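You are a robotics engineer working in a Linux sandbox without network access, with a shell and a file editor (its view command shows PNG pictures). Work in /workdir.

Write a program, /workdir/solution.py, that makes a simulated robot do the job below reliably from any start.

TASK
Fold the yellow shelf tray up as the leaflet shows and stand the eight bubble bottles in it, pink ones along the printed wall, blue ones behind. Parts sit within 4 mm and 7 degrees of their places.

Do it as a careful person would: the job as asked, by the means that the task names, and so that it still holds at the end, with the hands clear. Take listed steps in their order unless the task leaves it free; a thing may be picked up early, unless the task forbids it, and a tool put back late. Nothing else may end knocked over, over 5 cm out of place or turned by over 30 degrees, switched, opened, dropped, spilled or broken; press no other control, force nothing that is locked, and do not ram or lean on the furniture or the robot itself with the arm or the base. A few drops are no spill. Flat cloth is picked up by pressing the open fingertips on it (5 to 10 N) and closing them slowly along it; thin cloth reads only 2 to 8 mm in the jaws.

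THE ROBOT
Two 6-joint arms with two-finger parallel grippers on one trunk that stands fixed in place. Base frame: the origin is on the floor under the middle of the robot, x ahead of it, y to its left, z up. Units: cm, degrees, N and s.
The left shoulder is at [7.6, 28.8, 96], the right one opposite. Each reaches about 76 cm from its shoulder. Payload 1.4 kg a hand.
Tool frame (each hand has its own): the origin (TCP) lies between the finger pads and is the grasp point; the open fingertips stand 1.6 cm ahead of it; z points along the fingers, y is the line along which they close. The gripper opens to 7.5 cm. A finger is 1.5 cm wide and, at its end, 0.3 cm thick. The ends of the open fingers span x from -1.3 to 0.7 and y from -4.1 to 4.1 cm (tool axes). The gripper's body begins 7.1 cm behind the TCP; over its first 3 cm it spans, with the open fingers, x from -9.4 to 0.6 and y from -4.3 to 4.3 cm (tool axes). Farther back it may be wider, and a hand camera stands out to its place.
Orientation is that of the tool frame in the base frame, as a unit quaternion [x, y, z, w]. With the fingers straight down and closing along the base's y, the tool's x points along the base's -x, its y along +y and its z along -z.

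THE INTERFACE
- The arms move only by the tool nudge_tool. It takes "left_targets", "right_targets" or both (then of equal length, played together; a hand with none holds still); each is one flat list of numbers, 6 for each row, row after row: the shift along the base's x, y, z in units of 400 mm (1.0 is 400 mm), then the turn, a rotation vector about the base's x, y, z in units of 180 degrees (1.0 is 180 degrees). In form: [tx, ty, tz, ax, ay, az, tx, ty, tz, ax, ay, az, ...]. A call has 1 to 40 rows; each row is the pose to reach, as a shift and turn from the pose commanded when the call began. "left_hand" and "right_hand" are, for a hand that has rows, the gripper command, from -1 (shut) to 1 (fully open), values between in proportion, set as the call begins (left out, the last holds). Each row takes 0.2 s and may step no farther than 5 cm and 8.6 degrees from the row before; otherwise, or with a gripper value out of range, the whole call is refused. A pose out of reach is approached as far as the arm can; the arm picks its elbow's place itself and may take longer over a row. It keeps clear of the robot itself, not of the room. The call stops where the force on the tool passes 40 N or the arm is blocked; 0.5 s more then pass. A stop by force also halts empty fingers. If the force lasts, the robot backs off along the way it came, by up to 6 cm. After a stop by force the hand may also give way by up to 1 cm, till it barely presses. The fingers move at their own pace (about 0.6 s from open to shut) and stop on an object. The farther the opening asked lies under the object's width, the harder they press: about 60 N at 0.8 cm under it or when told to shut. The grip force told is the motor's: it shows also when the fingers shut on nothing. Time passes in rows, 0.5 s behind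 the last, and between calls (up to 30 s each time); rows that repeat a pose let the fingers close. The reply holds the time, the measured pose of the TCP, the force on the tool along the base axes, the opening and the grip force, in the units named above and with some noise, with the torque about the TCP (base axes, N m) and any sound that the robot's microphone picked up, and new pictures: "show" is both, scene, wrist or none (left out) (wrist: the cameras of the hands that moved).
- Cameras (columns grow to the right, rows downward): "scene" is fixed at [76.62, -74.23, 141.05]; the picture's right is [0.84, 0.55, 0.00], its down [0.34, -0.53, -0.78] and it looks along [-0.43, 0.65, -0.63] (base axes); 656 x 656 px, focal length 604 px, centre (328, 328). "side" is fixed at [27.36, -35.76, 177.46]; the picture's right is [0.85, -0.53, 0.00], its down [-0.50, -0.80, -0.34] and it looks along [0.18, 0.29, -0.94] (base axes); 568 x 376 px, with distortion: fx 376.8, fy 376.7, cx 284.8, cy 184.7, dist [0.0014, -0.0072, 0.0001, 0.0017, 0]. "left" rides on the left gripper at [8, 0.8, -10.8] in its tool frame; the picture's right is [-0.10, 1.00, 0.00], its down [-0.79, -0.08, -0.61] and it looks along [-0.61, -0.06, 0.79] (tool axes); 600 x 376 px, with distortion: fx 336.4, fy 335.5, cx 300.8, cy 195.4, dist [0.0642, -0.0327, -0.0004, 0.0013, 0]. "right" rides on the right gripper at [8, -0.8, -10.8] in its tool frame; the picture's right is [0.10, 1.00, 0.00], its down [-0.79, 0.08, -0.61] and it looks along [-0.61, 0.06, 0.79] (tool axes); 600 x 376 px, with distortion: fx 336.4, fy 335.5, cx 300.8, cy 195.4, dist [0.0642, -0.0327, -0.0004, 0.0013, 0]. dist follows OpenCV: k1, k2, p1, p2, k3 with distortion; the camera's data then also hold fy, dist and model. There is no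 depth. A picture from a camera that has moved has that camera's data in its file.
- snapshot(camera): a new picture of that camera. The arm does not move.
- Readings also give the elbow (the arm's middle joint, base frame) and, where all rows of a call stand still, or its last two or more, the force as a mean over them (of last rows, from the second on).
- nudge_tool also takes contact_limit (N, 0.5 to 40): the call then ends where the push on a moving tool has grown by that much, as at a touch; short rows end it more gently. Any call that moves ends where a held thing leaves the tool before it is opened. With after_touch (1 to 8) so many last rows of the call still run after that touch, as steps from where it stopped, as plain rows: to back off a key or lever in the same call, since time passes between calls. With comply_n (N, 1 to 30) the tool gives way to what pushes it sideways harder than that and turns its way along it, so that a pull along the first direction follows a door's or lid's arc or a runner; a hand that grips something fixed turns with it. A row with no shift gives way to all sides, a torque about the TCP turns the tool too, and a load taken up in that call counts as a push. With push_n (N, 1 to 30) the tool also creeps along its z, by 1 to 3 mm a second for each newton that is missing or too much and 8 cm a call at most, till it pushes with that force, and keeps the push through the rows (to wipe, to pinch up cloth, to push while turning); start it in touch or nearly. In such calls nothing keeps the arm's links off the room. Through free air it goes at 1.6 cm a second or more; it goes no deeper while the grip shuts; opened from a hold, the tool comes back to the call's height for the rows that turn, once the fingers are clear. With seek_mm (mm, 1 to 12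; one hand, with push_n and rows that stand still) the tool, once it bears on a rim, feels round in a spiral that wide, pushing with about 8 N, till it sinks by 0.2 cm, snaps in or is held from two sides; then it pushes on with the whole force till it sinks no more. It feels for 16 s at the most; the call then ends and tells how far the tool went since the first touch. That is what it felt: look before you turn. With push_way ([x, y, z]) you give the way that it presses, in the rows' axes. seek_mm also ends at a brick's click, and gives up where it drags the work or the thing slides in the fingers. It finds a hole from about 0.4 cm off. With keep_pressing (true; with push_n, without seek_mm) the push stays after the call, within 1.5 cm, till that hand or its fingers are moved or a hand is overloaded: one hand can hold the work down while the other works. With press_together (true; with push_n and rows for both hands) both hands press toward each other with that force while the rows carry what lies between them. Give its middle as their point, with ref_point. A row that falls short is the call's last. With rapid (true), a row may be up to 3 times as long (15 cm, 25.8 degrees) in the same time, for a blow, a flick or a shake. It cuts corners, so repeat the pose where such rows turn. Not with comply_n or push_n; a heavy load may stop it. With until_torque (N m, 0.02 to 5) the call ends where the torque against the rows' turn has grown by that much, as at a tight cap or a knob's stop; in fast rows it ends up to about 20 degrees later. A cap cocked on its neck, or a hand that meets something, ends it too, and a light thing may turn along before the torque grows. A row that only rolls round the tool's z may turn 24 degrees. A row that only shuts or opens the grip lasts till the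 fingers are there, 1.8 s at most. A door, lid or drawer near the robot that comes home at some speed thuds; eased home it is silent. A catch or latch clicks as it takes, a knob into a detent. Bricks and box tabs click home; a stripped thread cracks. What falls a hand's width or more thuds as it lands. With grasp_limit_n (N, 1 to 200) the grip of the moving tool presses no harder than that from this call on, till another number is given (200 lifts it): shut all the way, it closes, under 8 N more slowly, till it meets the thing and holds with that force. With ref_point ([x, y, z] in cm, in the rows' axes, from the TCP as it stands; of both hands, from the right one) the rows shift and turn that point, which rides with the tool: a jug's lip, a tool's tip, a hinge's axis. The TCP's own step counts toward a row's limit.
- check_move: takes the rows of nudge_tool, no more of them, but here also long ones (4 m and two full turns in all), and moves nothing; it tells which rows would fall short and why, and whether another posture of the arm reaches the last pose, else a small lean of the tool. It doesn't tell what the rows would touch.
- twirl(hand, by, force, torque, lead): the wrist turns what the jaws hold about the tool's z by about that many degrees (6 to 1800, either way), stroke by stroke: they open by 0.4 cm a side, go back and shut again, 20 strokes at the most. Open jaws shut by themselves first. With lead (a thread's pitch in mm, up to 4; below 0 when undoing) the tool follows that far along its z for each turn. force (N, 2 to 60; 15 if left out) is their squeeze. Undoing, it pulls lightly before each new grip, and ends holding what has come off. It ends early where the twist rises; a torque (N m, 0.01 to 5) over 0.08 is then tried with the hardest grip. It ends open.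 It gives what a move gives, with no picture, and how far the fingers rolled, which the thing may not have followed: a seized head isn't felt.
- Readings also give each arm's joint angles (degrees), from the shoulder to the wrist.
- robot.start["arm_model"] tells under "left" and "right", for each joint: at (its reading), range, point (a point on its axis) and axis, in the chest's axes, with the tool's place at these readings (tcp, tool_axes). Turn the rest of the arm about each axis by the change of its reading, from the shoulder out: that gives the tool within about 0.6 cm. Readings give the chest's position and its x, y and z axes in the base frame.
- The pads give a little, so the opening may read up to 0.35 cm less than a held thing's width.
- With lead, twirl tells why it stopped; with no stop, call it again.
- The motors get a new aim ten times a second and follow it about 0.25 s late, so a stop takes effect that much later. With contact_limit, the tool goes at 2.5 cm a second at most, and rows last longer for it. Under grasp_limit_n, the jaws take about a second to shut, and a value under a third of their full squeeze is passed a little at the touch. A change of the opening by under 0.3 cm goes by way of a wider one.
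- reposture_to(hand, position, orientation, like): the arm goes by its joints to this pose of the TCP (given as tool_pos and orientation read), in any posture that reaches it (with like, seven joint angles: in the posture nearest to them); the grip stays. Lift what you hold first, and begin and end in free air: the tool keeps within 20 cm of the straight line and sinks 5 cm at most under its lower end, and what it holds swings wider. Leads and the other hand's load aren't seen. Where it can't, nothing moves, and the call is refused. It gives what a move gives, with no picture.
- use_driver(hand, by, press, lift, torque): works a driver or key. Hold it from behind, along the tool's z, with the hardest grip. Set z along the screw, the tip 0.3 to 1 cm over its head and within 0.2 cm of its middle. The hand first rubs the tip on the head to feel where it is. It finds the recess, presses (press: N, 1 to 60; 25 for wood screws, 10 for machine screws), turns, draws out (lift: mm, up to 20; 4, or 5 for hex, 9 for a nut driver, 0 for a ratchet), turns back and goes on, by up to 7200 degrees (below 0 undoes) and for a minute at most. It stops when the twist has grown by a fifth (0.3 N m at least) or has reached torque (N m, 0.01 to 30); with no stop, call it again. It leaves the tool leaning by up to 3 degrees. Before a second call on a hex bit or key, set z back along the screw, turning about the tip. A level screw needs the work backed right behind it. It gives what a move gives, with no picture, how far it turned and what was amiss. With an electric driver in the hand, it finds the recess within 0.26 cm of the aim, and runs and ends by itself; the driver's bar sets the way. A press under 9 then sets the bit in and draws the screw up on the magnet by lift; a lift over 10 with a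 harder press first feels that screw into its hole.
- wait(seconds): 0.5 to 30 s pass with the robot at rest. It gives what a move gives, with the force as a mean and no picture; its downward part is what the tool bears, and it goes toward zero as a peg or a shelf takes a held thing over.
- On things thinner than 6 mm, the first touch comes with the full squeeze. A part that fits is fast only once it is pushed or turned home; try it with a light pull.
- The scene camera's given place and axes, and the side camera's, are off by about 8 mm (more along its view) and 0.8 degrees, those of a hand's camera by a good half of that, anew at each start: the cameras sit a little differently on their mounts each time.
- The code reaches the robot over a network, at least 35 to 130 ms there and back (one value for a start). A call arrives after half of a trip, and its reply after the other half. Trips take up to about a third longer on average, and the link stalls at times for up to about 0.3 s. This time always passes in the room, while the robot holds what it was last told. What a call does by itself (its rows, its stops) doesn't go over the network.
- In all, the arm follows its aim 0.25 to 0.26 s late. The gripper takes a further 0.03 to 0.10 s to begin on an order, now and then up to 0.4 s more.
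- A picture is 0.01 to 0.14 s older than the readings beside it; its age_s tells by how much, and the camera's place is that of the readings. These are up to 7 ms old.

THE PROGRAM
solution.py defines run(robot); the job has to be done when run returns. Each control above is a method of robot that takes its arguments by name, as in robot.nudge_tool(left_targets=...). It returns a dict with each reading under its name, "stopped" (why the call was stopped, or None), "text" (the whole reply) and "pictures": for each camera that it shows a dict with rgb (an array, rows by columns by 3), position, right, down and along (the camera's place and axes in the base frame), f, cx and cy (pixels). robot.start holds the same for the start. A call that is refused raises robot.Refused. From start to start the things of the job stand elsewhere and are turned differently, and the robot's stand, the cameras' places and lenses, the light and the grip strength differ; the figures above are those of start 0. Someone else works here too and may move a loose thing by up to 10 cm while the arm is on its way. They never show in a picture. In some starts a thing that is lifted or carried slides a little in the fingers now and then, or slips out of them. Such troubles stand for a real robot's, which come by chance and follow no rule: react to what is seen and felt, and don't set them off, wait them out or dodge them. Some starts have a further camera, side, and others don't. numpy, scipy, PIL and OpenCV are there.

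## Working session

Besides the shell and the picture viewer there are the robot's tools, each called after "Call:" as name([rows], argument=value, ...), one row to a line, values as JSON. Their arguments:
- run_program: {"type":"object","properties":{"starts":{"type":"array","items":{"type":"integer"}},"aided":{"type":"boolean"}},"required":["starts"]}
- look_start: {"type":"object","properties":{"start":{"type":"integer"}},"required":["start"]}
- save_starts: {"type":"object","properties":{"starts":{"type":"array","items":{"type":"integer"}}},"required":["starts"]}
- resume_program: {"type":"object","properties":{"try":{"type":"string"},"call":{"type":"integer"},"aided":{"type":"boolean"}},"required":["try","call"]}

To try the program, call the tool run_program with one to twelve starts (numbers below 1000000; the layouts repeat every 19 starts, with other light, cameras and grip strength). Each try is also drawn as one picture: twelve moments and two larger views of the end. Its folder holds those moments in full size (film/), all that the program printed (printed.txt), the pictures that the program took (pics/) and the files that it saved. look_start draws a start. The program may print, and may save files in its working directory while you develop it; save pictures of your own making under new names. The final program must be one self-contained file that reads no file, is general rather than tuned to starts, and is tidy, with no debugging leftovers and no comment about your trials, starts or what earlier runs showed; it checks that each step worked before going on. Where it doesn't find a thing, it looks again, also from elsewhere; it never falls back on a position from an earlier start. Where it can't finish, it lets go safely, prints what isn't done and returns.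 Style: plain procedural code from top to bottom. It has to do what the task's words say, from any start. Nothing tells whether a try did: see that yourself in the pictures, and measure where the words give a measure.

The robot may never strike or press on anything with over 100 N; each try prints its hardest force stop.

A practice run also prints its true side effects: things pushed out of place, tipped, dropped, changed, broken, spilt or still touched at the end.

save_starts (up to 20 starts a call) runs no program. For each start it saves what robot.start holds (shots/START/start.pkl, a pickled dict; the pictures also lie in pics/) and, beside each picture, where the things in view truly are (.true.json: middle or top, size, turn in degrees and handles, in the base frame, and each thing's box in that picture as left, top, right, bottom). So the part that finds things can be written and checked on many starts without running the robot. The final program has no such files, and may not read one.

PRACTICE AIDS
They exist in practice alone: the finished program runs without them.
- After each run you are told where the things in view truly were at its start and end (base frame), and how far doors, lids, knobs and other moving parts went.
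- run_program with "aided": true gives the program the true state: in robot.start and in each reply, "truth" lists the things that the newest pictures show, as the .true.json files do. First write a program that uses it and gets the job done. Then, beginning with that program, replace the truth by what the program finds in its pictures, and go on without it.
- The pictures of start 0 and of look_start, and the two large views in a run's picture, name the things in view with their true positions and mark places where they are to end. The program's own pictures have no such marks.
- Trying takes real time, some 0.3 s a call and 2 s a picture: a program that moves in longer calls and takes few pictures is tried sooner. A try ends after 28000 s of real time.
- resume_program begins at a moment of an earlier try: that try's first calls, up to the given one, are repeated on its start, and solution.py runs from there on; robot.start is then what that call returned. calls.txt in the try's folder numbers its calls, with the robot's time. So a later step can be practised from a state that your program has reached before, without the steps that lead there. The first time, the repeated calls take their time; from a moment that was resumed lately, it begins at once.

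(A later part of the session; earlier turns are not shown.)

```bash
cd /workdir && cat src/f_bottles.py
```

```text
# ---------------------------------------------------------------- bottles

CAP_HEIGHT, CAP_POINT = 10.7, np.array([-0.15, 0, 0.7])
STANDING = np.array([0.4, 0.4, 0.1, 0, 0, 0])
DANGLING = np.array([0.1, 0.1, 0.1, 0.012, 0.012, 0])
OUTLINE_BIAS = np.array([0.04, 0.16, 0])
OVER_TABLE, OVER_WALLS, OVER_BOTTLES = 1.2, 6.3, 13.3
SLOTS = [(colour, np.array([x, y, CARD])) for colour, x in (("blue", 2.55), ("pink", -2.55)) for y in (2.4, -2.4, 7.2, -7.2)]


def hand_for(point):
    return "left" if point[1] > 0 else "right"


def on_cap(point, axes, lift=0.0):
    """The tool's pose with its jaws round the cap of a bottle that stands at a point."""
    return pose(point + (CAP_HEIGHT + lift) * UP - axes @ CAP_POINT, axes)


def over_cap(point, axes):
    return on_cap(point, axes) @ pose(-5.5 * UP)


def grip_plan(hand, source, target, heading, lift):
    """The tool's axes for taking a bottle and for setting it down that leave the joints the most room."""
    def poses(point, axes):
        return [over_cap(point, axes), on_cap(point, axes), on_cap(point, axes, lift)]

    plans = []
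    for tilt in (15, 10, 20, 5, 25, 0, 30, -5, 35, -10):
        far = lean(heading, tilt)
        for share in (1, 0.5, 0):
            near = lean(share * azimuth(hand, source), tilt)
            goals = poses(source, near) + poses(target, far)
            spare = min(room(hand, goal) for goal in goals)
            if spare > 0 and allowed(hand, *goals):
                if spare > 8:
                    return near, far
                plans.append((spare, near, far))
    if not plans:
        raise Trouble("a bottle is out of reach")
    return max(plans, key=lambda plan: plan[0])[1:]


def others(bottle):
    return [other for other in S["bottles"] if other is not bottle]


def forget(bottle):
    """Strike a bottle off the list for as long as its place is not sure."""
    S["bottles"] = others(bottle)


def grip_cap(hand, goal, gap):
    """Come along the fingers to a pose round a bottle's cap, and grip it."""
    go(hand, goal @ pose(-3 * UP), step=1.2, gap=gap, hold=1)
    settle(hand, goal @ pose(-3 * UP), 0.2)
    go(hand, aim(hand) @ pose(3 * UP), step=1.0, hold=1)
    settle(hand, goal, 0.12)
    go(hand, aim(hand), gap=0, hold=4)
    if not 2.2 < jaw_gap(hand) < 3.4:
        raise Trouble("a cap is not in the jaws")
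    S[hand]["holds"] = True


def top_shows(view, bottle):
    """Whether the cap and the shoulder show where a bottle is thought to stand, for when its foot is hidden."""
    parts = (CAP_COLOUR[bottle["colour"]], CAP_HEIGHT), (bottle["colour"], 5.5)
    return all(seen_at(view, cv2.dilate(view[name], np.ones((9, 9))), bottle["at"][None] + z * UP)[0] > VIVID for name, z in parts)


def take_bottle(hand, bottle, axes):
    """Look at a bottle from close by and grip it; gives its pose in the tool's frame."""
    travel(hand, over_cap(bottle["at"], axes), level=16, gap=7.5, hold=1, grasp_limit_n=200)
    view = snap(hand)
    seen = find_bottles([view], bottle["colour"], 1, np.linalg.norm(GRID - bottle["at"], axis=-1) < 3.5)
    forget(bottle)
    if seen:
        bottle["at"] = seen[0]["at"]
    elif not top_shows(view, bottle):
        raise Trouble("a bottle was not where it had been seen")
    grip_cap(hand, on_cap(bottle["at"], axes), 5.5)
    view = snap(hand)
    dump('grip', view, bottle["colour"], pose(bottle["at"]))
    frame, agreeing = fit_bottle([view], [hand_camera(view)], bottle["colour"], pose(bottle["at"]), STANDING)
    print('gap', jaw_gap(hand), agreeing, apply(inverse(tool(hand)) @ frame, CAP_HEIGHT * UP), end='')
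    return inverse(tool(hand)) @ frame


def in_jaws(hand, colour, held):
    """Where the carried bottle sits in the tool's frame now, in case it has slid."""
    view = snap(hand)
    dump('jaws', view, colour, tool(hand) @ held)
    frame, agreeing = fit_bottle([view], [hand_camera(view)], colour, tool(hand) @ held, DANGLING, (8, 6, 4))
    slid, count = fit_bottle([view], [hand_camera(view)], colour, tool(hand) @ held, 6 * DANGLING, (35, 25, 16, 10, 6, 4))
    frame = slid if count > agreeing + 7 else frame
    change = inverse(tool(hand) @ held) @ frame
    print(' in jaws', agreeing, count, change[:3, 3], np.degrees(rotvec(change[:3, :3]))[:2], end='')
    return inverse(tool(hand)) @ frame


def standing(point, axes, held):
    """The tool's pose, with about these axes, that stands the held bottle upright at a point."""
    tip = np.cross(axes @ held[:3, 2], UP)
    axes = from_rotvec(tip) @ axes
    return pose(point - axes @ held[:3, 3], axes)


def lower(hand, point, axes, held, heights):
    """Let a bottle down in steps, making up at each for what the soft arm missed; false if it meets something."""
    offset = np.zeros(3)
    for height in heights:
        goal = standing(point + height * UP, axes, held)
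        go(hand, pose(offset) @ goal, step=1.0, hold=1)
        miss = point + height * UP - apply(tool(hand), held[:3, 3])
        offset = offset + np.clip(miss, -0.4, 0.4) * [0.8, 0.8, 0.5]
        if miss[2] < -0.6:
            return False
    return True


def release(hand):
    S[hand]["holds"] = False
    go(hand, aim(hand), gap=4.2, hold=3)
    go(hand, aim(hand) @ pose(-5.5 * UP), step=1.5)


def set_down(hand, point, axes, held):
    lower(hand, point, axes, held, (1.1, 0.9, 0.7, 0.5, 0.3, 0.15, 0.0))
    print(' down', apply(tool(hand), held[:3, 3]) - point, end='')
    release(hand)


def spacing(points, bottles):
    """The distance from points to the nearest of some bottles."""
    places = [bottle["at"][:2] for bottle in bottles] + [(0, 0)]
    return np.linalg.norm(points[..., None, :2] - places, axis=-1).min(-1)


def reach(hand, points):
    return np.linalg.norm(points[..., :2] - S[hand]["points"][0, :2], axis=-1)


def route(hand, bottle, goal):
    """A corner and a height for carrying a bottle: just over the table, wherever there is a free way."""
    def margins(points):
        walls = outside_box(points, S["place"], 5.8, 10.7) - 3 if S["angles"]["wall", 1] > 45 else 1 + 0 * points[..., 0]
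        return np.array([spacing(points, others(bottle)) - 5.5, walls, clearance(points) - 0.8, 54 - reach(hand, points),
                         reach(hand, points) - 26])

    start, corners = bottle["at"], GRID[::4, ::4].reshape(-1, 3)
    ways = np.concatenate([np.linspace(end + 0 * corners, corners, 30) for end in (start, goal)])
    needed = np.minimum(margins(np.array([start, goal])).min(1), 0) - 0.1
    free = (margins(ways).min(1) > needed[:, None]).all(0)
    costs = sum(np.linalg.norm(corners - end, axis=1) for end in (start, goal)) - 8 * np.minimum(clearance(ways).min(0), 4)
    if not free.any():
        return (start + goal) / 2, OVER_BOTTLES
    return corners[free][costs[free].argmin()], OVER_TABLE


def bring(hand, bottle, goal, heading):
    """Take a bottle and carry it to just over a point; gives the tool's axes there and the bottle's pose in the tool."""
    corner, lift = route(hand, bottle, goal)
    near, far = grip_plan(hand, bottle["at"], goal, heading, max(lift, OVER_WALLS))
    print('\nbring', bottle['colour'], bottle["at"][:2], corner[:2], goal[:2], lift, round(np.degrees(np.arccos(-near[2, 2]))), end=' ')
    held = take_bottle(hand, bottle, near)
    share = np.linalg.norm(corner - bottle["at"]) / (np.linalg.norm(corner - bottle["at"]) + np.linalg.norm(corner - goal))
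    swing = rot_z(share * np.degrees(rotvec(far @ near.T)[2]))
    rise(hand, lift, step=1.5)
    go(hand, standing(corner + lift * UP, swing @ near, held), standing(goal + lift * UP, far, held),
       standing(goal + OVER_TABLE * UP, far, held), step=2.0, swing=5, hold=1)
    return far, in_jaws(hand, bottle["colour"], held)


def crowding(points):
    """How far points lie inside the room that the folding needs."""
    way = [outside_box(points, place, 16, 27) for place in np.linspace(S["place"], S["bending place"], 4)]
    return -np.min([*way, outside_box(points, S["work"], 17, 33)], 0)


def best_spot(margins, near):
    """Of the grid points that keep all margins, or break them least, the nearest to a point."""
    return GRID.reshape(-1, 3)[(np.minimum(np.min(margins, 0), 0) - 0.01 * np.linalg.norm(GRID - near, axis=-1)).argmax()]


def move_bottle(bottle, *margins):
    """Stand a bottle on the nearest free spot that keeps some margins; gives it as it stands then."""
    hand = hand_for(bottle["at"])
    spot = best_spot([*margins, spacing(GRID, others(bottle)) - 7.5, reach(hand, GRID) - 24, 53 - reach(hand, GRID)], bottle["at"])
    set_down(hand, spot, *bring(hand, bottle, spot, azimuth(hand, spot)))
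    S["bottles"].append(dict(bottle, at=spot))
    return S["bottles"][-1]


def clear_room():
    """Move the bottles that stand where the hands will work, the outer ones first."""
    if len(S["bottles"]) < len(SLOTS):
        recount_bottles()
    for bottle in sorted(S["bottles"], key=lambda bottle: -abs(bottle["at"][1])):
        if crowding(bottle["at"]) > 0:
            move_bottle(bottle, S["clearance"] - 6, -crowding(GRID) - 2, GRID[..., 1] * np.sign(bottle["at"][1]))
    for hand in HANDS:
        travel(hand, rest_pose(hand))


def placed_bottles(sy=0):
    """The bottles in the tray, or in the half of it at the end sy."""
    return [bottle for bottle in S["bottles"] if "slot" in bottle and bottle["slot"][1] * sy >= 0]


def mask_caps(view, camera):
    """Mark the caps of the bottles in the tray, so that yellow ones are not taken for card."""
    for bottle in placed_bottles():
        frame = inverse(camera) @ tray() @ pose(bottle["slot"] + bottle["error"])
        mask_cylinder(view["bottle"], view, frame, CAP_RADIUS + 0.5, (9.2, 12.1))


def view_slots(hand):
    """Look into the tray from its end and its front, and find the tray and the bottles in the hand's half anew."""
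    sy, views = SIDE[hand], []
    if apart(aim(OTHER[hand]), rest_pose(OTHER[hand]))[0] > 1:
        travel(OTHER[hand], rest_pose(OTHER[hand]))
    for goal in at((0, 11.5 * sy, 17.5), lean(-90 * sy, 0)), at((-5.5, 6 * sy, 20), lean(0, 3, -5 * sy)):
        travel(hand, goal, level=16, gap=7.5, hold=1)
        views.append(snap(hand))
    dump('slots', views)
    for reaches in (24, 14, 8), (14, 8, 4, 3):
        S["angles"] = {name: 87.7 if name[0] in ("wall", "top") else 89.7 for name in FOLDS}
        cameras, share = fit_tray(views, [hand_camera(view) for view in views], reaches)
        for view, camera in zip(views, cameras):
            mask_caps(view, camera)
    print('\n slots', round(share, 2), S["place"], end=' ')
    if share < 0.3:
        find_tray()
        raise Trouble("the tray has moved")
    S["place"] = S["place"] + rot_z(S["place"][2]) @ (OUTLINE_BIAS * [1, sy, 0])
    for bottle in placed_bottles():
        bottle["at"] = apply(tray(), bottle["slot"] + bottle["error"])
    for bottle in placed_bottles(sy):
        frame, agreeing = fit_bottle(views, cameras, bottle["colour"], pose(bottle["at"]), STANDING)
        bottle["at"] = frame[:3, 3]
        bottle["error"] = (apply(inverse(tray()), bottle["at"]) - bottle["slot"]) * [1, 1, 0]
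        print(agreeing, bottle["error"][:2], terror(bottle["slot"]), end='; ')
        if agreeing < 22:
            forget(bottle)
    return views[1], cameras[1]


def plan_slots():
    """The bottles' places: the pink row lies along the front wall unless that shows plain card outside."""
    view, camera = view_slots("left")
    face = [(-WALL_HINGE - 0.2, y, z) for y in range(-9, 10) for z in (1.2, 2.0, 2.8, 3.6)]
    plain = sample(view["card"] * 1.0, project(view, apply(inverse(camera) @ tray(), face)), 0).mean() > 0.65
    S["slots"] = [(colour, slot * [-1 if plain else 1, 1, 1]) for colour, slot in SLOTS]


def insert_bottle(bottle, slot):
    """Carry a bottle to the tray's end, or to its side if others stand in the way, and over the wall to its place."""
    hand, sy = hand_for(slot), np.sign(slot[1])
    target = apply(tray(), slot - S[hand]["drift"])
    gate = apply(tray(), (slot[0] - 0.5, 14.3 * sy, 0))
    inside = target + tray()[:3, 1] * sy * (0.5 if abs(slot[1]) < 5 else -0.1)
    if spacing(np.linspace(gate, inside, 12), placed_bottles()).min() < 4.3:
        gate, inside = apply(tray(), (9.3 * np.sign(slot[0]), slot[1], 0)), target
    axes, held = bring(hand, bottle, gate, S["place"][2])
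    go(hand, *[standing(point + OVER_WALLS * UP, axes, held) for point in (gate, inside - 0.3 * tray()[:3, 0])], step=2.0)
    if not lower(hand, inside, axes, held, (OVER_WALLS - 0.4, 5.6, 3.5, 1.5)):
        go(hand, *[standing(point + OVER_WALLS * UP, axes, held) for point in (inside, gate)], step=1.5)
        set_down(hand, gate, axes, held)
        raise Trouble("a bottle did not go into the tray")
    set_down(hand, target, axes, held)
    bottle.update(slot=slot, error=np.zeros(3), at=target)
    S["bottles"].append(bottle)
    view_slots(hand)
    S[hand]["drift"] = np.clip(S[hand]["drift"] + 0.6 * bottle["error"], -0.4, 0.4)


def fill_slot(colour, slot):
    """Bring the nearest bottle of a colour to a place in the tray, by way of the other hand if need be."""
    hand, target = hand_for(slot), apply(tray(), slot)
    loose = [bottle for bottle in S["bottles"] if bottle["colour"] == colour and "slot" not in bottle]
    if not loose:
        raise Trouble(f"a {colour} bottle is missing")
    bottle = min(loose, key=lambda bottle: np.linalg.norm(bottle["at"] - target) + 99 * (hand_for(bottle["at"]) != hand))
    if outside_box(bottle["at"], S["place"], WALL_HINGE, END_HINGE) < 0:
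        bottle.update(slot=slot, error=(apply(inverse(tray()), bottle["at"]) - slot) * [1, 1, 0])
        view_slots(hand)
        return
    if hand_for(bottle["at"]) != hand:
        bottle = move_bottle(bottle, S["clearance"] - 3, outside_box(GRID, S["place"], 10, 16), GRID[..., 1] * SIDE[hand] - 1)
    tidy_half(hand, 0.35)
    insert_bottle(bottle, slot)


def nudge_bottle(hand, bottle):
    """Grip a bottle that stands beside its place in the tray, and set it down again."""
    axes = lean(S["place"][2], 12)
    travel(hand, over_cap(bottle["at"], axes), level=15, gap=4.5, hold=1)
    grip_cap(hand, on_cap(bottle["at"], axes), 4.5)
    held = inverse(tool(hand)) @ pose(bottle["at"])
    held[1, 3] -= apply(held, CAP_HEIGHT * UP)[1]
    print('\n nudge', bottle['slot'][:2], end='')
    rise(hand, 1.0)
    set_down(hand, apply(tray(), bottle["slot"]), axes, held)
    bottle["error"] = np.zeros(3)


def empty_slots():
    return [(colour, slot) for colour, slot in S["slots"] if all((bottle["slot"] != slot).any() for bottle in placed_bottles())]


def align_bottles(hand, within):
    """Put right the bottles in the hand's half of the tray that stand farthest off their places."""
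    for _ in range(4):
        worst = max(placed_bottles(SIDE[hand]), key=lambda bottle: np.linalg.norm(bottle["error"]), default=None)
        if worst is None or np.linalg.norm(worst["error"]) < within:
            return
        nudge_bottle(hand, worst)
        view_slots(hand)


def tidy_half(hand, within):
    view_slots(hand)
    align_bottles(hand, within)
```

```bash
cd /workdir && cat src/a_arms.py src/c_moves.py
```

```text
"""Fold a roll-end shelf tray and stand eight bottles in it.

Units are cm, degrees and N. The tray's frame has its origin on the table under the middle
of its floor, x toward the back wall, y toward the left end and z up.
"""
import re
from contextlib import suppress
from itertools import product

import cv2
import numpy as np
from scipy import ndimage
from scipy.optimize import least_squares
from scipy.spatial.transform import Rotation

HANDS = ("left", "right")
SIDE = {"left": 1, "right": -1}
OTHER = {"left": "right", "right": "left"}
JOINTS = [0, 1, 3, 4, 5, 6]
TABLE_Z = 74.0
UP = np.array([0.0, 0.0, 1.0])
DOWN = np.diag([-1.0, 1.0, -1.0])
TIP = np.array([0.6, 0.0, 1.6])
SERVO_GAIN = np.array([400.0, 420, 420, 13, 12, 10])
FLEX_SHARE = np.array([0.3, 0.3, 0.3, 0.13, 0.13, 0.13])
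USUAL_OFFSETS = np.array([0, -0.5, 0.5, 0, 0, 0, 1.3, 0.8, 0.3, 0, 0.1])
OFFSET_SPREAD = np.array([0.5, 0.6, 0.6, 2.5, 2.5, 2.5, 0.3, 0.2, 1.0, 0.4, 0.2])

S = {}


class Trouble(Exception):
    """A step that could not be done."""


class Halted(Trouble):
    """A move that the robot cut short."""


# ---------------------------------------------------------------- geometry

def unit(v):
    v = np.asarray(v, float)
    return v / np.linalg.norm(v, axis=-1, keepdims=True)


def turn(axis, degrees):
    x, y, z = axis
    k = np.array([[0, -z, y], [z, 0, -x], [-y, x, 0]], float)
    a = np.radians(degrees)
    return np.eye(3) + np.sin(a) * k + (1 - np.cos(a)) * k @ k


def rot_x(degrees):
    return turn((1, 0, 0), degrees)


def rot_y(degrees):
    return turn((0, 1, 0), degrees)


def rot_z(degrees):
    return turn((0, 0, 1), degrees)


def rotvec(matrix):
    return Rotation.from_matrix(matrix).as_rotvec()


def from_rotvec(vector):
    return cv2.Rodrigues(np.asarray(vector, float))[0]


def pose(position, rotation=np.eye(3)):
    out = np.eye(4)
    out[:3, :3] = rotation
    out[:3, 3] = position
    return out


def inverse(frame):
    return pose(-frame[:3, :3].T @ frame[:3, 3], frame[:3, :3].T)


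def apply(frame, points):
    return np.asarray(points, float) @ frame[:3, :3].T + frame[:3, 3]


def blend(a, b, t):
    swing = from_rotvec(t * rotvec(b[:3, :3] @ a[:3, :3].T))
    return pose(a[:3, 3] + t * (b[:3, 3] - a[:3, 3]), swing @ a[:3, :3])


def apart(a, b):
    """Distance and angle between two poses."""
    angle = np.degrees(np.linalg.norm(rotvec(b[:3, :3] @ a[:3, :3].T)))
    return np.linalg.norm(b[:3, 3] - a[:3, 3]), angle


# ---------------------------------------------------------------- arms

def load_arms(start):
    chest = np.array(start["chest position"], float)
    for hand in HANDS:
        model = start["arm_model"][hand]
        axes = Rotation.from_matrix(np.array(model["tool_axes"]).T).as_matrix()
        S[hand] = {
            "at": np.array(model["at"])[JOINTS],
            "range": np.array(model["range"])[JOINTS],
            "points": np.array(model["point"])[JOINTS] + chest,
            "axes": unit(np.array(model["axis"])[JOINTS]),
            "home": pose(np.array(model["tcp"]) + chest, axes),
            "offsets": USUAL_OFFSETS,
            "bias": np.zeros(6),
            "drift": np.zeros(3),
            "adrift": False,
            "holds": False,
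            "command": reading(hand, start),
            "joints": np.array(start[hand + "_joint angles"])[JOINTS],
        }


def reading(hand, reply):
    axes = Rotation.from_quat(reply[hand + "_orientation"]).as_matrix()
    return pose(reply[hand + "_tool_pos"], axes)


def forward(hand, joints):
    """The tool's pose, with each joint's place and axis."""
    arm = S[hand]
    frame, points, axes = np.eye(4), [], []
    for point, axis, angle in zip(arm["points"], arm["axes"], joints - arm["at"]):
        points.append(apply(frame, point))
        axes.append(frame[:3, :3] @ axis)
        swing = turn(axis, angle)
        frame = frame @ pose(point - swing @ point, swing)
    return frame @ arm["home"], np.array(points), np.array(axes)


def true_forward(hand, joints, offsets=None):
    """The same with the arm's offsets: six zero errors, the sag of wrist and shoulder, and a shift."""
    offsets = S[hand]["offsets"] if offsets is None else offsets
    true = joints + offsets[:6]
    true[3] += offsets[6] * np.sin(np.radians(joints[1:4].sum()))
    true[1] += offsets[7] * np.sin(np.radians(joints[1]))
    frame, points, axes = forward(hand, true)
    return pose(offsets[8:]) @ frame, points + offsets[8:], axes


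def solve(hand, goal, joints=None):
    """Joint readings that put the tool at goal, and how far they miss it."""
    arm = S[hand]
    if joints is None:
        dx, dy = goal[:2, 3] - arm["points"][0, :2]
        joints = np.array([np.degrees(np.arctan2(dy, dx)) * arm["axes"][0, 2], 30, 70, 50, 90, 0])
    low, high = arm["range"][:, 0] + [1, 1, 9, 1, 1, 1], arm["range"][:, 1] - 1
    for _ in range(30):
        tool, points, axes = true_forward(hand, joints)
        error = np.r_[goal[:3, 3] - tool[:3, 3], 20 * rotvec(goal[:3, :3] @ tool[:3, :3].T)]
        if np.linalg.norm(error) < 0.01:
            break
        jacobian = np.vstack([np.cross(axes, tool[:3, 3] - points).T, 20 * axes.T])
        jacobian *= np.where(jacobian.T @ error > 0, joints < high, joints > low)
        step = np.degrees(np.linalg.solve(jacobian.T @ jacobian + np.eye(6), jacobian.T @ error))
        joints = np.clip(joints + step * 25 / max(25, np.abs(step).max()), low, high)
    return joints, np.linalg.norm(error)


def room(hand, goal):
    """Degrees that the tightest joint has to spare at goal; negative out of reach."""
    joints, miss = solve(hand, goal)
    if miss > 0.05:
        return -miss
    low, high = S[hand]["range"].T
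    return min((joints - low - [0, 0, 14, 0, 0, 0]).min(), (high - joints).min())


def corrected(hand, read, joints, offsets=None, bias=0.0):
    """Where the tool truly is when the motors tell the pose read."""
    true = true_forward(hand, joints - FLEX_SHARE * bias, offsets)[0]
    return true @ inverse(forward(hand, joints)[0]) @ read


def tool(hand):
    joints = np.array(S["reply"][hand + "_joint angles"])[JOINTS]
    return corrected(hand, reading(hand, S["reply"]), joints, bias=S[hand]["bias"])


def aim(hand):
    """Where the tool was last told to be."""
    return true_forward(hand, S[hand]["joints"])[0]


def joints_now(hand):
    """The joint angles, refined on the finer reading of the tool's pose."""
    joints = np.array(S["reply"][hand + "_joint angles"])[JOINTS]
    return solve(hand, tool(hand), joints)[0]


def bias_for(hand, goal, force, point=TIP):
    """The joint offsets with which the soft joints exert a force (base axes) at a point of the tool."""
    joints = solve(hand, goal, S[hand]["joints"])[0]
    frame, points, axes = true_forward(hand, joints)
    torques = np.cross(axes, apply(frame, point) - points) @ force / 100
    return np.degrees(torques / SERVO_GAIN) / (1 - FLEX_SHARE)


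def line(start, goal, step=3.0, swing=6.5):
    distance, angle = apart(start, goal)
    count = max(1, int(np.ceil(distance / step)), int(np.ceil(angle / swing)))
    return [blend(start, goal, (i + 1) / count) for i in range(count)]


def through(hand, goals, step=3.0, swing=6.5):
    path = [aim(hand)]
    for goal in goals:
        path += line(path[-1], goal, step, swing)
    return path[1:]


def targets(hand, commands):
    base = S[hand]["command"]
    rows = [np.r_[(row[:3, 3] - base[:3, 3]) / 40, rotvec(row[:3, :3] @ base[:3, :3].T) / np.pi] for row in commands]
    return np.concatenate(rows).tolist()


def allowed(hand, *goals):
    """Whether the robot would let the arm take these poses, for all that its own body is near."""
    commands = [forward(hand, solve(hand, goal)[0])[0] for goal in goals]
    return "fall short" not in S["robot"].check_move(**{hand + "_targets": targets(hand, commands)})["text"]


def call(control, **arguments):
    """Use one of the robot's controls, keep its reply and count the clicks that were heard."""
    try:
        reply = S["reply"] = getattr(S["robot"], control)(**arguments)
    except S["robot"].Refused as refusal:
        raise Trouble(f"the robot refused a move: {refusal}") from refusal
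    S["clicks"] += str(reply.get("heard", "")).count("click")
    return reply


def rows_for(hand, path, bias):
    """The command, the joints and the bias of each row along a path, while the bias fades to a new one.

    On the way the arm may fall short of a pose; the last one it has to reach.
    """
    arm = S[hand]
    rows = [(arm["command"], arm["joints"], arm["bias"])]
    steps = max(len(path), int(np.abs(bias - arm["bias"]).max() / 2) + 1)
    for step in range(1, steps + 1):
        goal = [aim(hand), *path][step * len(path) // steps]
        joints, miss = solve(hand, goal, rows[-1][1])
        if miss > (0.3 if step == steps else 8):
            raise Trouble(f"the {hand} arm cannot reach {goal[:3, 3].round(1)}")
        now = arm["bias"] + (bias - arm["bias"]) * step / steps
        rows += [(command, joints, now) for command in line(rows[-1][0], forward(hand, joints + now)[0], 4.9, 8.5)]
    return rows[1:]


def play(paths, grips=None, hold=0, biases=None, **options):
    """Run the hands through their lists of poses. A stop leaves both arms' commands at their measured poses."""
    commands = {hand: rows_for(hand, path, (biases or {}).get(hand, np.zeros(6))) for hand, path in paths.items()}
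    count = max(map(len, commands.values())) + hold
    for hand, gap in (grips or {}).items():
        options[hand + "_hand"] = float(np.clip(gap / 3.75 - 1, -1, 1))
        S[hand]["adrift"] |= gap > 0 and S[hand]["bias"].any() and S["reply"][hand + "_grasp_force"] > 5
    for first in range(0, count, 40):
        rows = {hand: (rows + rows[-1:] * count)[first:min(count, first + 40)] for hand, rows in commands.items()}
        for hand in rows:
            options[hand + "_targets"] = targets(hand, [row for row, _, _ in rows[hand]])
        reply = call("nudge_tool", **options)
        short = re.search(r"out of reach.*?row (\d+)", reply["text"])
        for hand in rows:
            arm = S[hand]
            arm["command"], arm["joints"], arm["bias"] = rows[hand][int(short[1]) - 1 if short else -1]
        if reply["stopped"]:
            goals = {hand: paths.get(hand, [aim(hand)])[-1:] for hand in HANDS}
            biases = {**{hand: S[hand]["bias"] for hand in HANDS if hand not in paths}, **(biases or {})}
            for hand in HANDS:
                S[hand].update(bias=np.zeros(6), command=reading(hand, reply), adrift=True)
                S[hand]["joints"] = joints_now(hand)
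            emptied = re.search(r"(\w+) hand\): the held thing left", reply["stopped"])
            if emptied and not S[emptied[1]]["holds"]:
                return play({hand: through(hand, goals[hand], 0.5, 3) for hand in HANDS}, None, hold, biases)
        if reply["stopped"] or short:
            raise Halted(reply["stopped"] or "a pose was out of reach")


def resync(hand):
    """After a stop the robot's aim is known only roughly: in free air, give it an absolute one."""
    arm = S[hand]
    command = forward(hand, arm["joints"])[0]
    call("reposture_to", hand=hand, position=command[:3, 3].tolist(), like=np.insert(arm["joints"], 2, 0).tolist(),
         orientation=Rotation.from_matrix(command[:3, :3]).as_quat().tolist())
    arm.update(command=command, bias=np.zeros(6), adrift=False)


def go(hand, *goals, step=3.0, swing=6.5, gap=None, bias=None, **options):
    grips = None if gap is None else {hand: gap}
    biases = None if bias is None else {hand: bias}
    play({hand: through(hand, goals, step, swing)}, grips, biases=biases, **options)


# ---------------------------------------------------------------- moves in the tray's frame

def tray():
    return tray_frame(S["place"])


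def lean(heading, tilt, side=0.0, roll=0.0):
    """Fingers down, then tipped sideways and toward a heading."""
    return rot_z(heading) @ rot_y(-tilt) @ rot_x(side) @ DOWN @ rot_z(roll)


def at(place, axes, point=TIP):
    """The tool's pose that brings one of its points to a place of the tray's frame."""
    return tray() @ pose(np.array(place, float) - axes @ point, axes)


def where(hand, point=TIP):
    return apply(inverse(tray()) @ tool(hand), point)


def jaw_gap(hand):
    return S["reply"][hand + "_finger_gap"]


def jaw_force(hand):
    return S["reply"][hand + "_grasp_force"]


def wait(seconds):
    call("wait", seconds=seconds)


def push(hand, place, axes, point=TIP, force=(0, 0, 0), hold=1, step=0.4, **options):
    """Move a point of the tool to a place, leaning on it with a force."""
    goal = at(place, axes, point)
    bias = bias_for(hand, goal, tray()[:3, :3] @ np.array(force, float), point)
    go(hand, goal, bias=bias, hold=hold, step=step, **options)


def press(hand, axes, point, force, **options):
    """Lean with a force on whatever a point of the tool touches."""
    push(hand, where(hand, point), axes, point, force, **options)


def rise(hand, height, **options):
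    go(hand, pose(height * UP) @ aim(hand), **options)


def settle(hand, goal, within=0.08):
    """Aim past a pose by as much as the soft arm stops short of it."""
    for _ in range(3):
        error = goal[:3, 3] - tool(hand)[:3, 3]
        if np.linalg.norm(error) < within:
            break
        go(hand, pose(aim(hand)[:3, 3] + np.clip(error, -0.8, 0.8), goal[:3, :3]), hold=1)


def rest_pose(hand):
    return pose((27, 36 * SIDE[hand], 97), lean(0, 15))


def lifted(hand, end, level):
    """The nearest reachable pose at a level over one end of a way."""
    stop = pose(max(0.0, TABLE_Z + level - end[2, 3]) * UP) @ end
    return true_forward(hand, solve(hand, stop)[0])[0]


def travel(hand, goal, level=9.0, **options):
    """Go to a pose by way of a level above the table."""
    start = aim(hand)
    if max(abs(start[1, 3]), abs(goal[1, 3])) > 27:
        level = max(level, 16.0)
    stops = [lifted(hand, end, level) for end in (start, goal)]
    if S[hand]["adrift"]:
        go(hand, stops[0])
        resync(hand)
    go(hand, *stops, goal, step=4.0, swing=8.0, **options)


def stand_by(hand, sx=1):
    """Bring the hand's camera over its own end of the tray, where it sees the side sx best."""
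    for back in range(12):
        goal = at((min(-3, 8 * sx) - back, 13 * SIDE[hand] - back * SIDE[hand] / 2, 14.5), lean(0, 1 + back, -12 * SIDE[hand]))
        if room(hand, goal) > 3:
            break
    travel(hand, goal, hold=1)
    go(hand, goal, gap=7.5, hold=1)


def let_go():
    """Open the jaws and bring both hands to rest, taking turns where one is in the other's way."""
    S.pop("holder", None)
    for hand in HANDS:
        if S[hand]["holds"] and jaw_gap(hand) > 2 and jaw_force(hand) > 5:
            with suppress(Trouble):
                rise(hand, TABLE_Z + CAP_HEIGHT + 0.7 - aim(hand)[2, 3], step=0.5, contact_limit=12)
        S[hand]["holds"] = False
        with suppress(Trouble):
            go(hand, aim(hand), gap=jaw_gap(hand) + 2.5, hold=3)
    for hand in 4 * sorted(HANDS, key=lambda hand: -tool(hand)[2, 3]):
        if apart(aim(hand), rest_pose(hand))[0] > 0.5 or S[hand]["adrift"]:
            with suppress(Trouble):
                travel(hand, rest_pose(hand))


def persist(step, *arguments):
    """Do a step; where it goes wrong, let go and begin it anew from what is seen then."""
    for tries_left in range(5, -1, -1):
        try:
            return step(*arguments)
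        except Trouble as trouble:
            print("\nRETRY", step.__name__, arguments, trouble)
            if not tries_left:
                raise
            let_go()
```

```bash
cd /workdir && cat src/b_w_table.py src/d0_survey.py; cat dev/x_dev.py dev/e50.py dev/e57.py dev/zf.py dev/zr.py
```

```text
# ---------------------------------------------------------------- the table and the bottles on it

CELL = 0.5
GRID = np.stack(np.meshgrid(np.arange(6, 80, CELL), np.arange(-72, 72, CELL), [TABLE_Z], indexing="ij"), -1)[:, :, 0]
BODY_RADIUS, CAP_RADIUS, BOTTLE_HEIGHT = 2.1, 1.45, 11.8
CAP_COLOUR = {"blue": "red", "pink": "yellow"}


def seen_at(view, image, points, outside=0.0):
    """An image's values where points of the base frame fall in it."""
    points = apply(inverse(hand_camera(view)), points)
    pixels = project(view, points)
    return np.where((points[..., 2] > 3) & (sample(view["covered"], pixels, 1) < 0.5), sample(image, pixels, outside), outside)


def outside_box(points, place, depth, width):
    """How far points lie outside a rectangle that reaches so far from the middle of a tray at place."""
    return (np.abs(apply(inverse(tray_frame(place)), points)[..., :2]) - (depth, width)).max(-1)


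def off_blank(points):
    return np.minimum(outside_box(points, S["place"], WALL_EDGE, EAR_EDGE),
                      outside_box(points, S["place"], WALL_HINGE, INNER_EDGE))


def map_table(views, bottles):
    """For each grid point, the distance to the table's edge or to a thing that is not part of the job."""
    votes, outside = np.zeros(GRID.shape[:2]), off_blank(GRID)
    for hand in HANDS:
        tints = []
        for view in (view for view in views if view["hand"] == hand):
            red, green, blue = np.moveaxis(np.log(cv2.GaussianBlur(view["rgb"].astype(np.float32), (0, 0), 1.5) + 2), -1, 0)
            hidden = cv2.dilate(view["bottle"], np.ones((7, 7))) > 0
            tints.append([seen_at(view, np.where(hidden, np.nan, tint), GRID, np.nan)
                          for tint in (red - blue, 2 * green - red - blue)])
        tints = np.moveaxis(tints, 1, -1)
        around = tints[:, (outside > 1.5) & (outside < 7)].reshape(-1, 2)
        stray = np.linalg.norm(tints - np.nanmedian(around, 0), axis=-1)
        votes += (stray < 0.09).sum(0) - 0.7 * (stray >= 0.09).sum(0)
    free = (votes > 0) | (outside < 0.8)
    for bottle in bottles:
        free |= np.linalg.norm(GRID - bottle["at"], axis=-1) < BODY_RADIUS + 1.5
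    free[:int(np.median(ndimage.binary_opening(free, iterations=6)[:, np.abs(GRID[0, :, 1]) < 45].argmax(0)))] = False
    labels, _ = ndimage.label(~free)
    free |= np.bincount(labels.ravel())[labels] < 20 / CELL ** 2
    labels, _ = ndimage.label(ndimage.binary_opening(free, iterations=3))
    return ndimage.distance_transform_edt(labels == labels.flat[outside.argmin()]) * CELL


def clearance(points):
    cells = (np.asarray(points)[..., :2] - GRID[0, 0, :2]) / CELL
    return sample(S["clearance"], cells[..., ::-1], 0)


def bottle_votes(view, colour, points, axis=UP):
    """How well a bottle with its base at each point agrees with a picture, from -1 to 1."""
    shares = []
    for name, heights in ((colour, (0.8, 2.5, 4.5, 6.5)), (CAP_COLOUR[colour], (10.5, 11.6))):
        image = np.where(cv2.dilate(view[name], np.ones((3, 3))) > VIVID, 1.0, view["bottle"] - 1)
        shares.append(np.mean([seen_at(view, image, points + height * axis) for height in heights], 0))
    return 0.2 * np.sum(shares, 0) + 0.6 * np.min(shares, 0)


def bottle_outline(frame):
    """Points of the outline of a bottle posed in a camera's frame: places, tangents, outward ways, on the cap."""
    eye, rows = inverse(frame)[:3, 3], []
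    facing = np.degrees(np.arctan2(eye[1], eye[0]))
    for radius, heights in ((BODY_RADIUS, np.linspace(1, 6, 8)), (CAP_RADIUS, (10.1, 10.7, 11.3))):
        grazing = np.degrees(np.arccos(min(1.0, radius / np.hypot(*eye[:2]))))
        for way in (rot_z(facing + side * grazing)[:, 0] for side in (1, -1)):
            rows += [[*(radius * way + height * UP), *UP, *way] for height in heights]
    for radius, height, end in ((2.0, 0.3, -1), (CAP_RADIUS, 9.62, -1), (CAP_RADIUS - 0.03, BOTTLE_HEIGHT - 0.03, 1)):
        side = 1 if (height - eye[2]) * end > 0 else -1
        for way in (side * rot_z(facing + angle)[:, 0] for angle in np.linspace(-55, 55, 7)):
            rows.append([*(radius * way + height * UP), *np.cross(UP, way), *(way + end * UP)])
    rows = np.array(rows)
    return rows[:, :3], rows[:, 3:6], rows[:, 6:], rows[:, 2] > 9


def match_bottle(view, frame, colour, reach):
    """Pair the outline of a bottle posed in the camera's frame with the picture's."""
    points, tangents, outward, on_cap = bottle_outline(frame)
    pixels, normals = edge_normals(view, apply(frame, points), tangents @ frame[:3, :3].T, outward @ frame[:3, :3].T)
    offsets = np.arange(-reach, reach + 0.01, 0.5)

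    def along(image, shift):
        return np.nan_to_num(sample(image, pixels[:, None] + (offsets + shift)[..., None] * normals[:, None]))

    def tint(shift):
        return np.where(on_cap[:, None], along(view[CAP_COLOUR[colour]], shift), along(view[colour], shift))

    step = np.linalg.norm([along(channel, -1) - along(channel, 1) for channel in view["shades"]], axis=0)
    vivid = np.maximum(tint(-3), tint(-0.5 * view["f"] / apply(frame, points)[:, 2:])) > 0.2
    score = (np.minimum(step, 0.3) + 0.2 * step) * np.clip(10 * (np.minimum(tint(-3), 0.3) - tint(3)), 0, 1) * vivid
    best = (score * (1 - 0.5 * np.abs(offsets) / (reach + 1))).argmax(1)
    found = pixels + offsets[best, None] * normals
    good = (score[np.arange(len(best)), best] > 0.08) & (sample(view["covered"], found + 2 * normals, 1) < 0.5)
    return points[good], found[good], normals[good]


def fit_bottle(views, cameras, colour, frame, spread, reaches=(16, 10, 6, 4)):
    """Refine a bottle's pose, each shift and turn within its spread; also gives how many edge points agree."""
    def posed(z):
        return shifted(frame, z * spread, apply(frame, (0, 0, BOTTLE_HEIGHT - 1)))

    def errors(z):
        return np.concatenate([((project(view, apply(inverse(camera) @ posed(z), points)) - found) * normals).sum(1)
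                               for view, camera, (points, found, normals) in zip(views, cameras, matches)])

    z = np.zeros(6)
    for reach in reaches:
        matches = [match_bottle(view, inverse(camera) @ posed(z), colour, reach) for view, camera in zip(views, cameras)]
        z = least_squares(lambda z: np.r_[soften(errors(z) / max(1.5, reach / 3)), z], z, max_nfev=8).x
    return posed(z), (np.abs(errors(z)) < 2.5).sum()


def find_bottles(views, colour, count=4, allowed=True):
    """The upright bottles of a colour that the pictures show, the surest first."""
    votes = ndimage.gaussian_filter(sum(bottle_votes(view, colour, GRID) for view in views), 1.5) * allowed
    bottles = []
    while len(bottles) < count and votes.max() > 0.3:
        point = GRID.reshape(-1, 3)[votes.argmax()]
        showing = [view for view in views if bottle_votes(view, colour, point[None])[0] > 0]
        cameras = [hand_camera(view) for view in showing]
        frame, agreeing = fit_bottle(showing, cameras, colour, pose(point), np.array([2, 2, 0.1, 0, 0, 0]))
        if agreeing >= 14 and all(np.linalg.norm(frame[:2, 3] - bottle["at"][:2]) > 3 for bottle in bottles):
            bottles.append({"colour": colour, "at": np.array([*frame[:2, 3], TABLE_Z]), 'dbg': (votes.max(), agreeing, len(showing))})
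        votes[np.linalg.norm(GRID - point, axis=-1) < 4] = 0
    return bottles


def mask_cylinder(mask, view, frame, radius, heights):
    """Mark the pixels of a cylinder posed in the camera's frame."""
    rings = apply(frame, [rot_z(angle) @ (radius, 0, z) for angle in range(0, 360, 30) for z in heights])
    if rings[:, 2].min() > 3:
        cv2.fillConvexPoly(mask, cv2.convexHull(project(view, rings).astype(np.int32)), 1)


def find_fallen(views, colour):
    """The pose of a bottle of a colour that lies or leans among the known ones, if the pictures show one."""
    views = [dict(view, covered=view["covered"].copy()) for view in views]
    for view, bottle in product(views, S["bottles"]):
        mask_cylinder(view["covered"], view, inverse(hand_camera(view)) @ pose(bottle["at"]), BODY_RADIUS + 0.3, (0, 11))
    best = (0.5, None)
    for slope in (90, 70, 55, 40, 25):
        height = BODY_RADIUS * np.sin(np.radians(slope)) + 4 * np.cos(np.radians(slope))
        propped = outside_box(GRID, S["place"], WALL_HINGE, END_HINGE) < 5
        middles = GRID[(S["clearance"] > 0.5) & (propped | (slope == 90))] + height * UP
        middles = middles[sum(seen_at(view, np.sign(view[colour] - VIVID), middles) for view in views) > 0]
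        for heading in range(0, 360, 12) if len(middles) else ():
            axes = rot_z(heading) @ rot_y(slope)
            bases = middles - 4 * axes[:, 2]
            votes = sum(bottle_votes(view, colour, bases, axes[:, 2]) for view in views)
            if votes.max() > best[0]:
                best = (votes.max(), pose(bases[votes > votes.max() - 0.05].mean(0), axes))
    if best[1] is None:
        return None
    spread = np.array([1.5, 1.5, 0.6, 0.15, 0.15, 0.2])
    frame, agreeing = fit_bottle(views, [hand_camera(view) for view in views], colour, best[1], spread)
    print(' fallen', best[0], agreeing, apply(frame, 5.9 * UP), frame[:3, 2])
    return frame if agreeing >= 20 else None


# ---------------------------------------------------------------- survey

def azimuth(hand, point):
    dx, dy = np.asarray(point)[:2] - S[hand]["points"][0, :2]
    return np.degrees(np.arctan2(dy, dx))


def overview(hand):
    """Pictures of the hand's half of the table."""
    views = []
    for x, y, heading in ((24, 34, 0), (35, 44, -55), (31, 10, -10), (36, 18, 70)):
        go(hand, pose((x, y * SIDE[hand], 98), lean(heading * SIDE[hand], 0)), step=4.5, swing=8, hold=1, gap=7.5)
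        views.append(snap(hand))
    go(hand, rest_pose(hand), step=4.5, swing=8)
    return views


def sight_blank(hand):
    """Close views of the flat blank, each with the camera's pose in the tray's frame."""
    side, sightings, correction = SIDE[hand], [], None
    heading = azimuth(hand, S["place"]) - S["place"][2]
    for ahead, height, tilt, roll in ((-2, 17, 8, 0), (1, 10, 15, -45 * side), (-1, 9, 22, 30 * side), (2, 15, 15, -15 * side)):
        for back in range(20):
            goal = at(rot_z(heading) @ [ahead - back, 0, height + min(0.5 * back, 4)], lean(heading, tilt, roll=roll))
            if room(hand, goal) > 4 and solve(hand, goal)[0][2] > 42:
                break
        go(hand, goal, step=4.5, swing=8, hold=1)
        view = snap(hand)
        camera = hand_camera(view)
        if correction is None:
            correction = tray() @ inverse(tray_frame(search_tray([view])[0]))
        sightings.append(sight(view, correction @ camera))
    go(hand, rest_pose(hand), step=4.5, swing=8)
    return sightings


def survey():
    """Find the blank, the bottles and the free part of the table, and learn the arms' errors on the way."""
    play({hand: through(hand, [rest_pose(hand)], 4.5, 8) for hand in HANDS}, dict.fromkeys(HANDS, 7.5))
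    views = {hand: overview(hand) for hand in HANDS}
    for hand in HANDS:
        S[hand]["mount"], count = fit_mount(views[hand])
    views = [dict(view, covered=mask_hands(view)) for hand in HANDS for view in views[hand]]
    S["place"], score = search_tray(views)
    if score < 0.4:
        raise Trouble("the blank is not in sight")
    close = sight_blank("left") + sight_blank("right")
    calibrate([sighting for sighting in close if sighting["agreeing"] > 70])
    sightings = [sighting for sighting in close + [sight(view, hand_camera(view)) for view in views] if sighting["agreeing"] > 70]
    misfit = calibrate(sightings)
    print('rms', misfit, len(sightings), S["place"], S['left']['offsets'], S['right']['offsets'])
    if misfit > 2 or len(sightings) < 8:
        raise Trouble("the pictures of the blank do not agree")
    views += [sighting["view"] for sighting in close]
    S["bottles"] = find_bottles(views, "blue") + find_bottles(views, "pink")
    S["clearance"] = map_table(views, S["bottles"])
    return views


def find_tray():
    """Look for the tray all over the table."""
    let_go()
    S["place"], score = search_tray(overview("left") + overview("right"))
    if score < 0.4:
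        raise Trouble("the tray is not in sight")


def inspect(hand, guesses=None, sx=1):
    """Look at the tray from above the hand's own end, and search for it if it is not there."""
    for _ in range(3):
        stand_by(hand, sx)
        if "holder" in S:
            feel_tray()
        angles = dict(S["angles"])
        if look(hand, guesses=guesses) > 0.35:
            if "holder" in S:
                note_grasp()
            return
        S["angles"], held = angles, "holder" in S
        find_tray()
        if held:
            break
    raise Trouble("the tray does not look as it should")

import pickle, base64, zlib
np.set_printoptions(suppress=True,precision=2,linewidth=200)
class Counting:
    def __init__(s,r,n=0): s.r=r; s.n=n; s.start=r.start; s.Refused=r.Refused
    def __getattr__(s,k):
        f=getattr(s.r,k)
        def g(*a,**kw):
            s.n+=1; out=f(*a,**kw)
            if out.get('stopped') and not ('left the tool' in out['stopped']): print('\n  STOP call',s.n,out['stopped'])
            elif out.get('stopped'): print('\n  left-tool call',s.n,out['stopped'][:60],out['left_force'],out['right_force'])
            if 'out of reach' in out['text']: print('\n  SHORT call',s.n,[l for l in out['text'].split('\n') if 'out of reach' in l])
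            if 'heard' in out['text']: print('\n  SOUND call',s.n,[l for l in out['text'].split('\n') if 'heard' in l])
            return out
        return g
def checkpoint(name):
    d={k:v for k,v in S.items() if k not in('robot','reply')}; d['n']=S['robot'].n
    pickle.dump(d,open(f'ck_{name}.pkl','wb')); print('\ncheckpoint',name,'call',d['n'])
def restore(robot):
    S.update(pickle.loads(zlib.decompress(base64.b64decode(STATE)))); S['robot']=Counting(robot,S['n']); S['reply']=robot.start
    for h in HANDS: S[h]['offsets']=np.r_[S[h]['offsets'],0,0,0,0][:11]; S[h].setdefault('drift',np.zeros(3)); S[h].setdefault('adrift',False); S[h].setdefault('holds',False); S.setdefault('rolled',{1:False,-1:False})
def truth(r=None):
    r=r or S['reply']; o={}
    for t in r.get('truth',[]):
        if 'yellow' in t['name']:
            n=''.join(w[0] for w in t['name'].split()[3:])
            o[n or 'T']=t['now'] if n else (t['centre'],t['yaw'],t['tilt'])
    return o
KEYS={'fw':('wall',-1),'bw':('wall',1),'lfe':('ear',-1,1),'rfe':('ear',-1,-1),'lbe':('ear',1,1),'rbe':('ear',1,-1),'low':('outer',1),'row':('outer',-1),'lwt':('top',1),'rwt':('top',-1),'liw':('inner',1),'riw':('inner',-1)}
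LAST={}
def Ft(h): return np.array(S['reply'][h+'_force'])@tray()[:3,:3]
def note(tag,h,end=False,tip=None):
    t=truth(); ch=' '.join(f'{k}={v}' for k,v in t.items() if (LAST.get(k)!=v if k=='T' else abs(v-LAST.get(k,0))>.9)); LAST.update({k:v for k,v in t.items() if f'{k}=' in ch})
    print(f' [{tag} {ch} g{jaw_gap(h)}/{jaw_force(h):.0f} F'+','.join(f'{v:.0f}' for v in Ft(h))+(' H'+','.join(f'{v:.0f}' for v in Ft(OTHER[h])) if np.abs(S[OTHER[h]]['bias']).max()>0 else '')+(f' {where(h,tip)}' if tip is not None else '')+']',end='\n' if end else '')
def scene(h='left',show='scene'):
    call('nudge_tool',**{h+'_targets':[0.]*6},show=show)
OFF=np.array([.13,.96,1.1])
def tlook():
    scene(); t=truth()
    if 'T' in t: S['place']=np.array([*t['T'][0][:2],t['T'][1]+90])+OFF
    for k,v in t.items():
        if k!='T': S['angles'][KEYS[k]]=v
_track=track; NAME={v:k for k,v in KEYS.items()}
def track(views,spans=None):
    import copy
    if 'robot' not in S: return _track(views,spans)
    st=copy.deepcopy({k:v for k,v in S.items() if k not in('robot','reply')}); sup=_track(views,spans); t=truth()
    pickle.dump(([{k:v for k,v in w.items() if k not in('light','yellow','card','covered','blue','pink','red','bottle','shades')} for w in views],st,spans,{**LAST,**t}),open(f"v_{S['robot'].n}.pkl",'wb'))
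    print(f"\n look{S['robot'].n} {sup:.2f}",S['place'],('d',S['place']-[*t['T'][0][:2],t['T'][1]+90]) [1] if 'T' in t else '',' '.join(f"{NAME[k]}={v:.0f}/{t.get(NAME[k],'')}" for k,v in S['angles'].items() if k in (spans or [{}])[0] or abs(v-t.get(NAME[k],v))>4))
    return sup
def guard(f):
    def run(robot):
        try: f(robot)
        except Trouble as e: print('TROUBLE',e)
    return run
def keep(name,views):
    views=[{k:v for k,v in w.items() if k not in('light','yellow','card','covered','blue','pink','red','bottle','shades')} for w in views]
    pickle.dump((views,{k:v for k,v in S.items() if k not in('robot','reply')},truth()),open(f'v_{name}.pkl','wb'))
def adrift(h):
    S[h].update(bias=np.zeros(6),command=reading(h,S['reply']),adrift=True); S[h]['joints']=joints_now(h)
def full(h,tag):
    o={}; e='r' if h=='right' else 'l'
    scene(h,'wrist'); o.update(truth())
    if e+'iw' not in o: scene(OTHER[h],'wrist'); o.update(truth())
    print(' |',tag,[o.get(k) for k in(e+'ow',e+'wt',e+'iw')],jaw_gap(h),round(jaw_force(h)),Ft(h).round(0),where(h)[1:],end='')
    return o.get(e+'wt',0)
def btruth(tag,p,frame=None):
    c=[t for t in S['reply'].get('truth',[]) if 'bottle' in t['name']]
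    if not c: return
    t=min(c,key=lambda t:np.linalg.norm(np.array(t['centre'][:2])-p[:2]))
    mid=p+5.9*UP if frame is None else apply(frame,5.9*UP)
    print(f' <{tag}',mid-t['centre'],t['tilt'],end='> ')
def check(h,*goals):
    base=S[h]['command']; rows=[]; j=S[h]['joints']
    for g in goals:
        j,miss=solve(h,g); row=forward(h,j)[0]
        rows+=[float(v) for v in np.r_[(row[:3,3]-base[:3,3])/40,rotvec(row[:3,:3]@base[:3,:3].T)/np.pi]]
    return S['robot'].r.check_move(**{h+'_targets':rows})
def terror(slot):
    T=[t for t in S['reply'].get('truth',[]) if t['name']=='yellow shelf tray']; B=[t for t in S['reply'].get('truth',[]) if 'bottle' in t['name']]
    if not T or not B: return ''
    e=apply(inverse(tray_frame([*T[0]['centre'][:2],T[0]['yaw']+90])),np.array([b['centre'] for b in B]))[:,:2]-slot[:2]
    return e[np.linalg.norm(e,axis=1).argmin()]
def begin(robot):
    S.update(robot=Counting(robot),reply=robot.start,clicks=0,rolled={1:False,-1:False},angles=dict.fromkeys(FOLDS,0.)); load_arms(robot.start)
def stages(names):
    for n in names.split():
        if n=='survey': persist(survey)
        else: globals()[n]()
        checkpoint(n); print('clock',S['reply']['clock'])
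def dump(tag,view,*more):
    import copy
    if 'robot' not in S: return
    st=copy.deepcopy({k:v for k,v in S.items() if k not in('robot','reply')})
    pickle.dump(([{k:v for k,v in w.items() if k not in('light','yellow','card','covered','blue','pink','red','bottle','shades')} for w in (view if isinstance(view,list) else [view])],st,more,S['reply'].get('truth')),open(f"{tag}_{S['robot'].n}.pkl",'wb'))
import builtins
LOG=[]
def print(*a,end='\n',sep=' '):
    t=sep.join(str(x) for x in a)+end; LOG.append(t)
    if any(w in t for w in ('RETRY','STOP','SHORT','TROUBLE','thud','recount')): builtins.print(f"@{S['robot'].n}",t.strip().replace('the force on the tool passed its limit','F').split('(the readings')[0][:130])
def run(robot):
    try:
        begin(robot); stages('survey raise_walls fold_ears fold_ends fill_tray')
    except Trouble as e: print('TROUBLE',e)
    except Exception:
        import traceback; builtins.print(traceback.format_exc()[-700:])
    finally:
        open('log.txt','w').write(''.join(LOG))
    let_go()
def knock(hand,b,heading):
    d=rot_z(heading)[:,0]; axes=lean(0,5)
    P=lambda s,z: pose(b['at']+s*d+z*UP-axes@TIP,axes)
    travel(hand,P(-4.5,16),level=18,gap=0); go(hand,P(-4.5,10.3),step=1.5); go(hand,P(3.5,10.3),step=1.0); rise(hand,8)
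def tb(): return [(t['centre'],t['tilt']) for t in S['reply'].get('truth',[]) if 'bottle' in t['name'] and t['tilt']>3]
@guard
def run(robot):
    begin(robot); persist(survey); rng=np.random.default_rng(int(S['place'][0]*100))
    for hand in HANDS*2:
        for _ in range(999):
            b=S['bottles'][rng.integers(len(S['bottles']))]
            h=rng.uniform(0,360); ends=b['at']+np.outer([6,10,15],rot_z(h)[:,0])
            if hand_for(b['at'])==hand and 24<reach(hand,b['at'])<44 and spacing(ends,others(b)).min()>5 and clearance(ends).min()>4 and spacing(b['at']-4.5*rot_z(h)[:,0],others(b))>7: break
        else: continue
        knock(hand,b,h); print('\nknocked',hand,b['colour'],b['at'][:2],round(h),end='')
        persist(recount_bottles); print(len(S['bottles']),tb())
__name__='x'; exec(open('/workdir/dev/zb.py').read())
import time
for f in sys.argv[1:]:
    V,_,t=load(f); placed=placed_bottles(); S['bottles']=placed; free=spacing(GRID,placed)>3.5
    for c in CAP_COLOUR: S['bottles']=S['bottles']+find_bottles(V,c,4-sum(b['colour']==c for b in placed),free)
    print(f,len(S['bottles']))
    for c in CAP_COLOUR:
        t0=time.time(); fr=find_fallen(V,c); print(c,fr is not None,round(time.time()-t0,1))
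    print([(b['centre'],b['tilt'],b['yaw']) for b in t or [] if 'bottle' in b['name'] and b['tilt']>5])
__name__='x'; exec(open('/workdir/dev/zb.py').read())
V,_,t=load(sys.argv[1])
ims=[v['rgb'][...,::-1] for v in V]
idx=[int(i) for i in sys.argv[2].split(',')]
cv2.imwrite('pics/a.png',np.vstack([np.hstack([ims[i] for i in idx[k:k+2]]) for k in range(0,len(idx),2)]))
```

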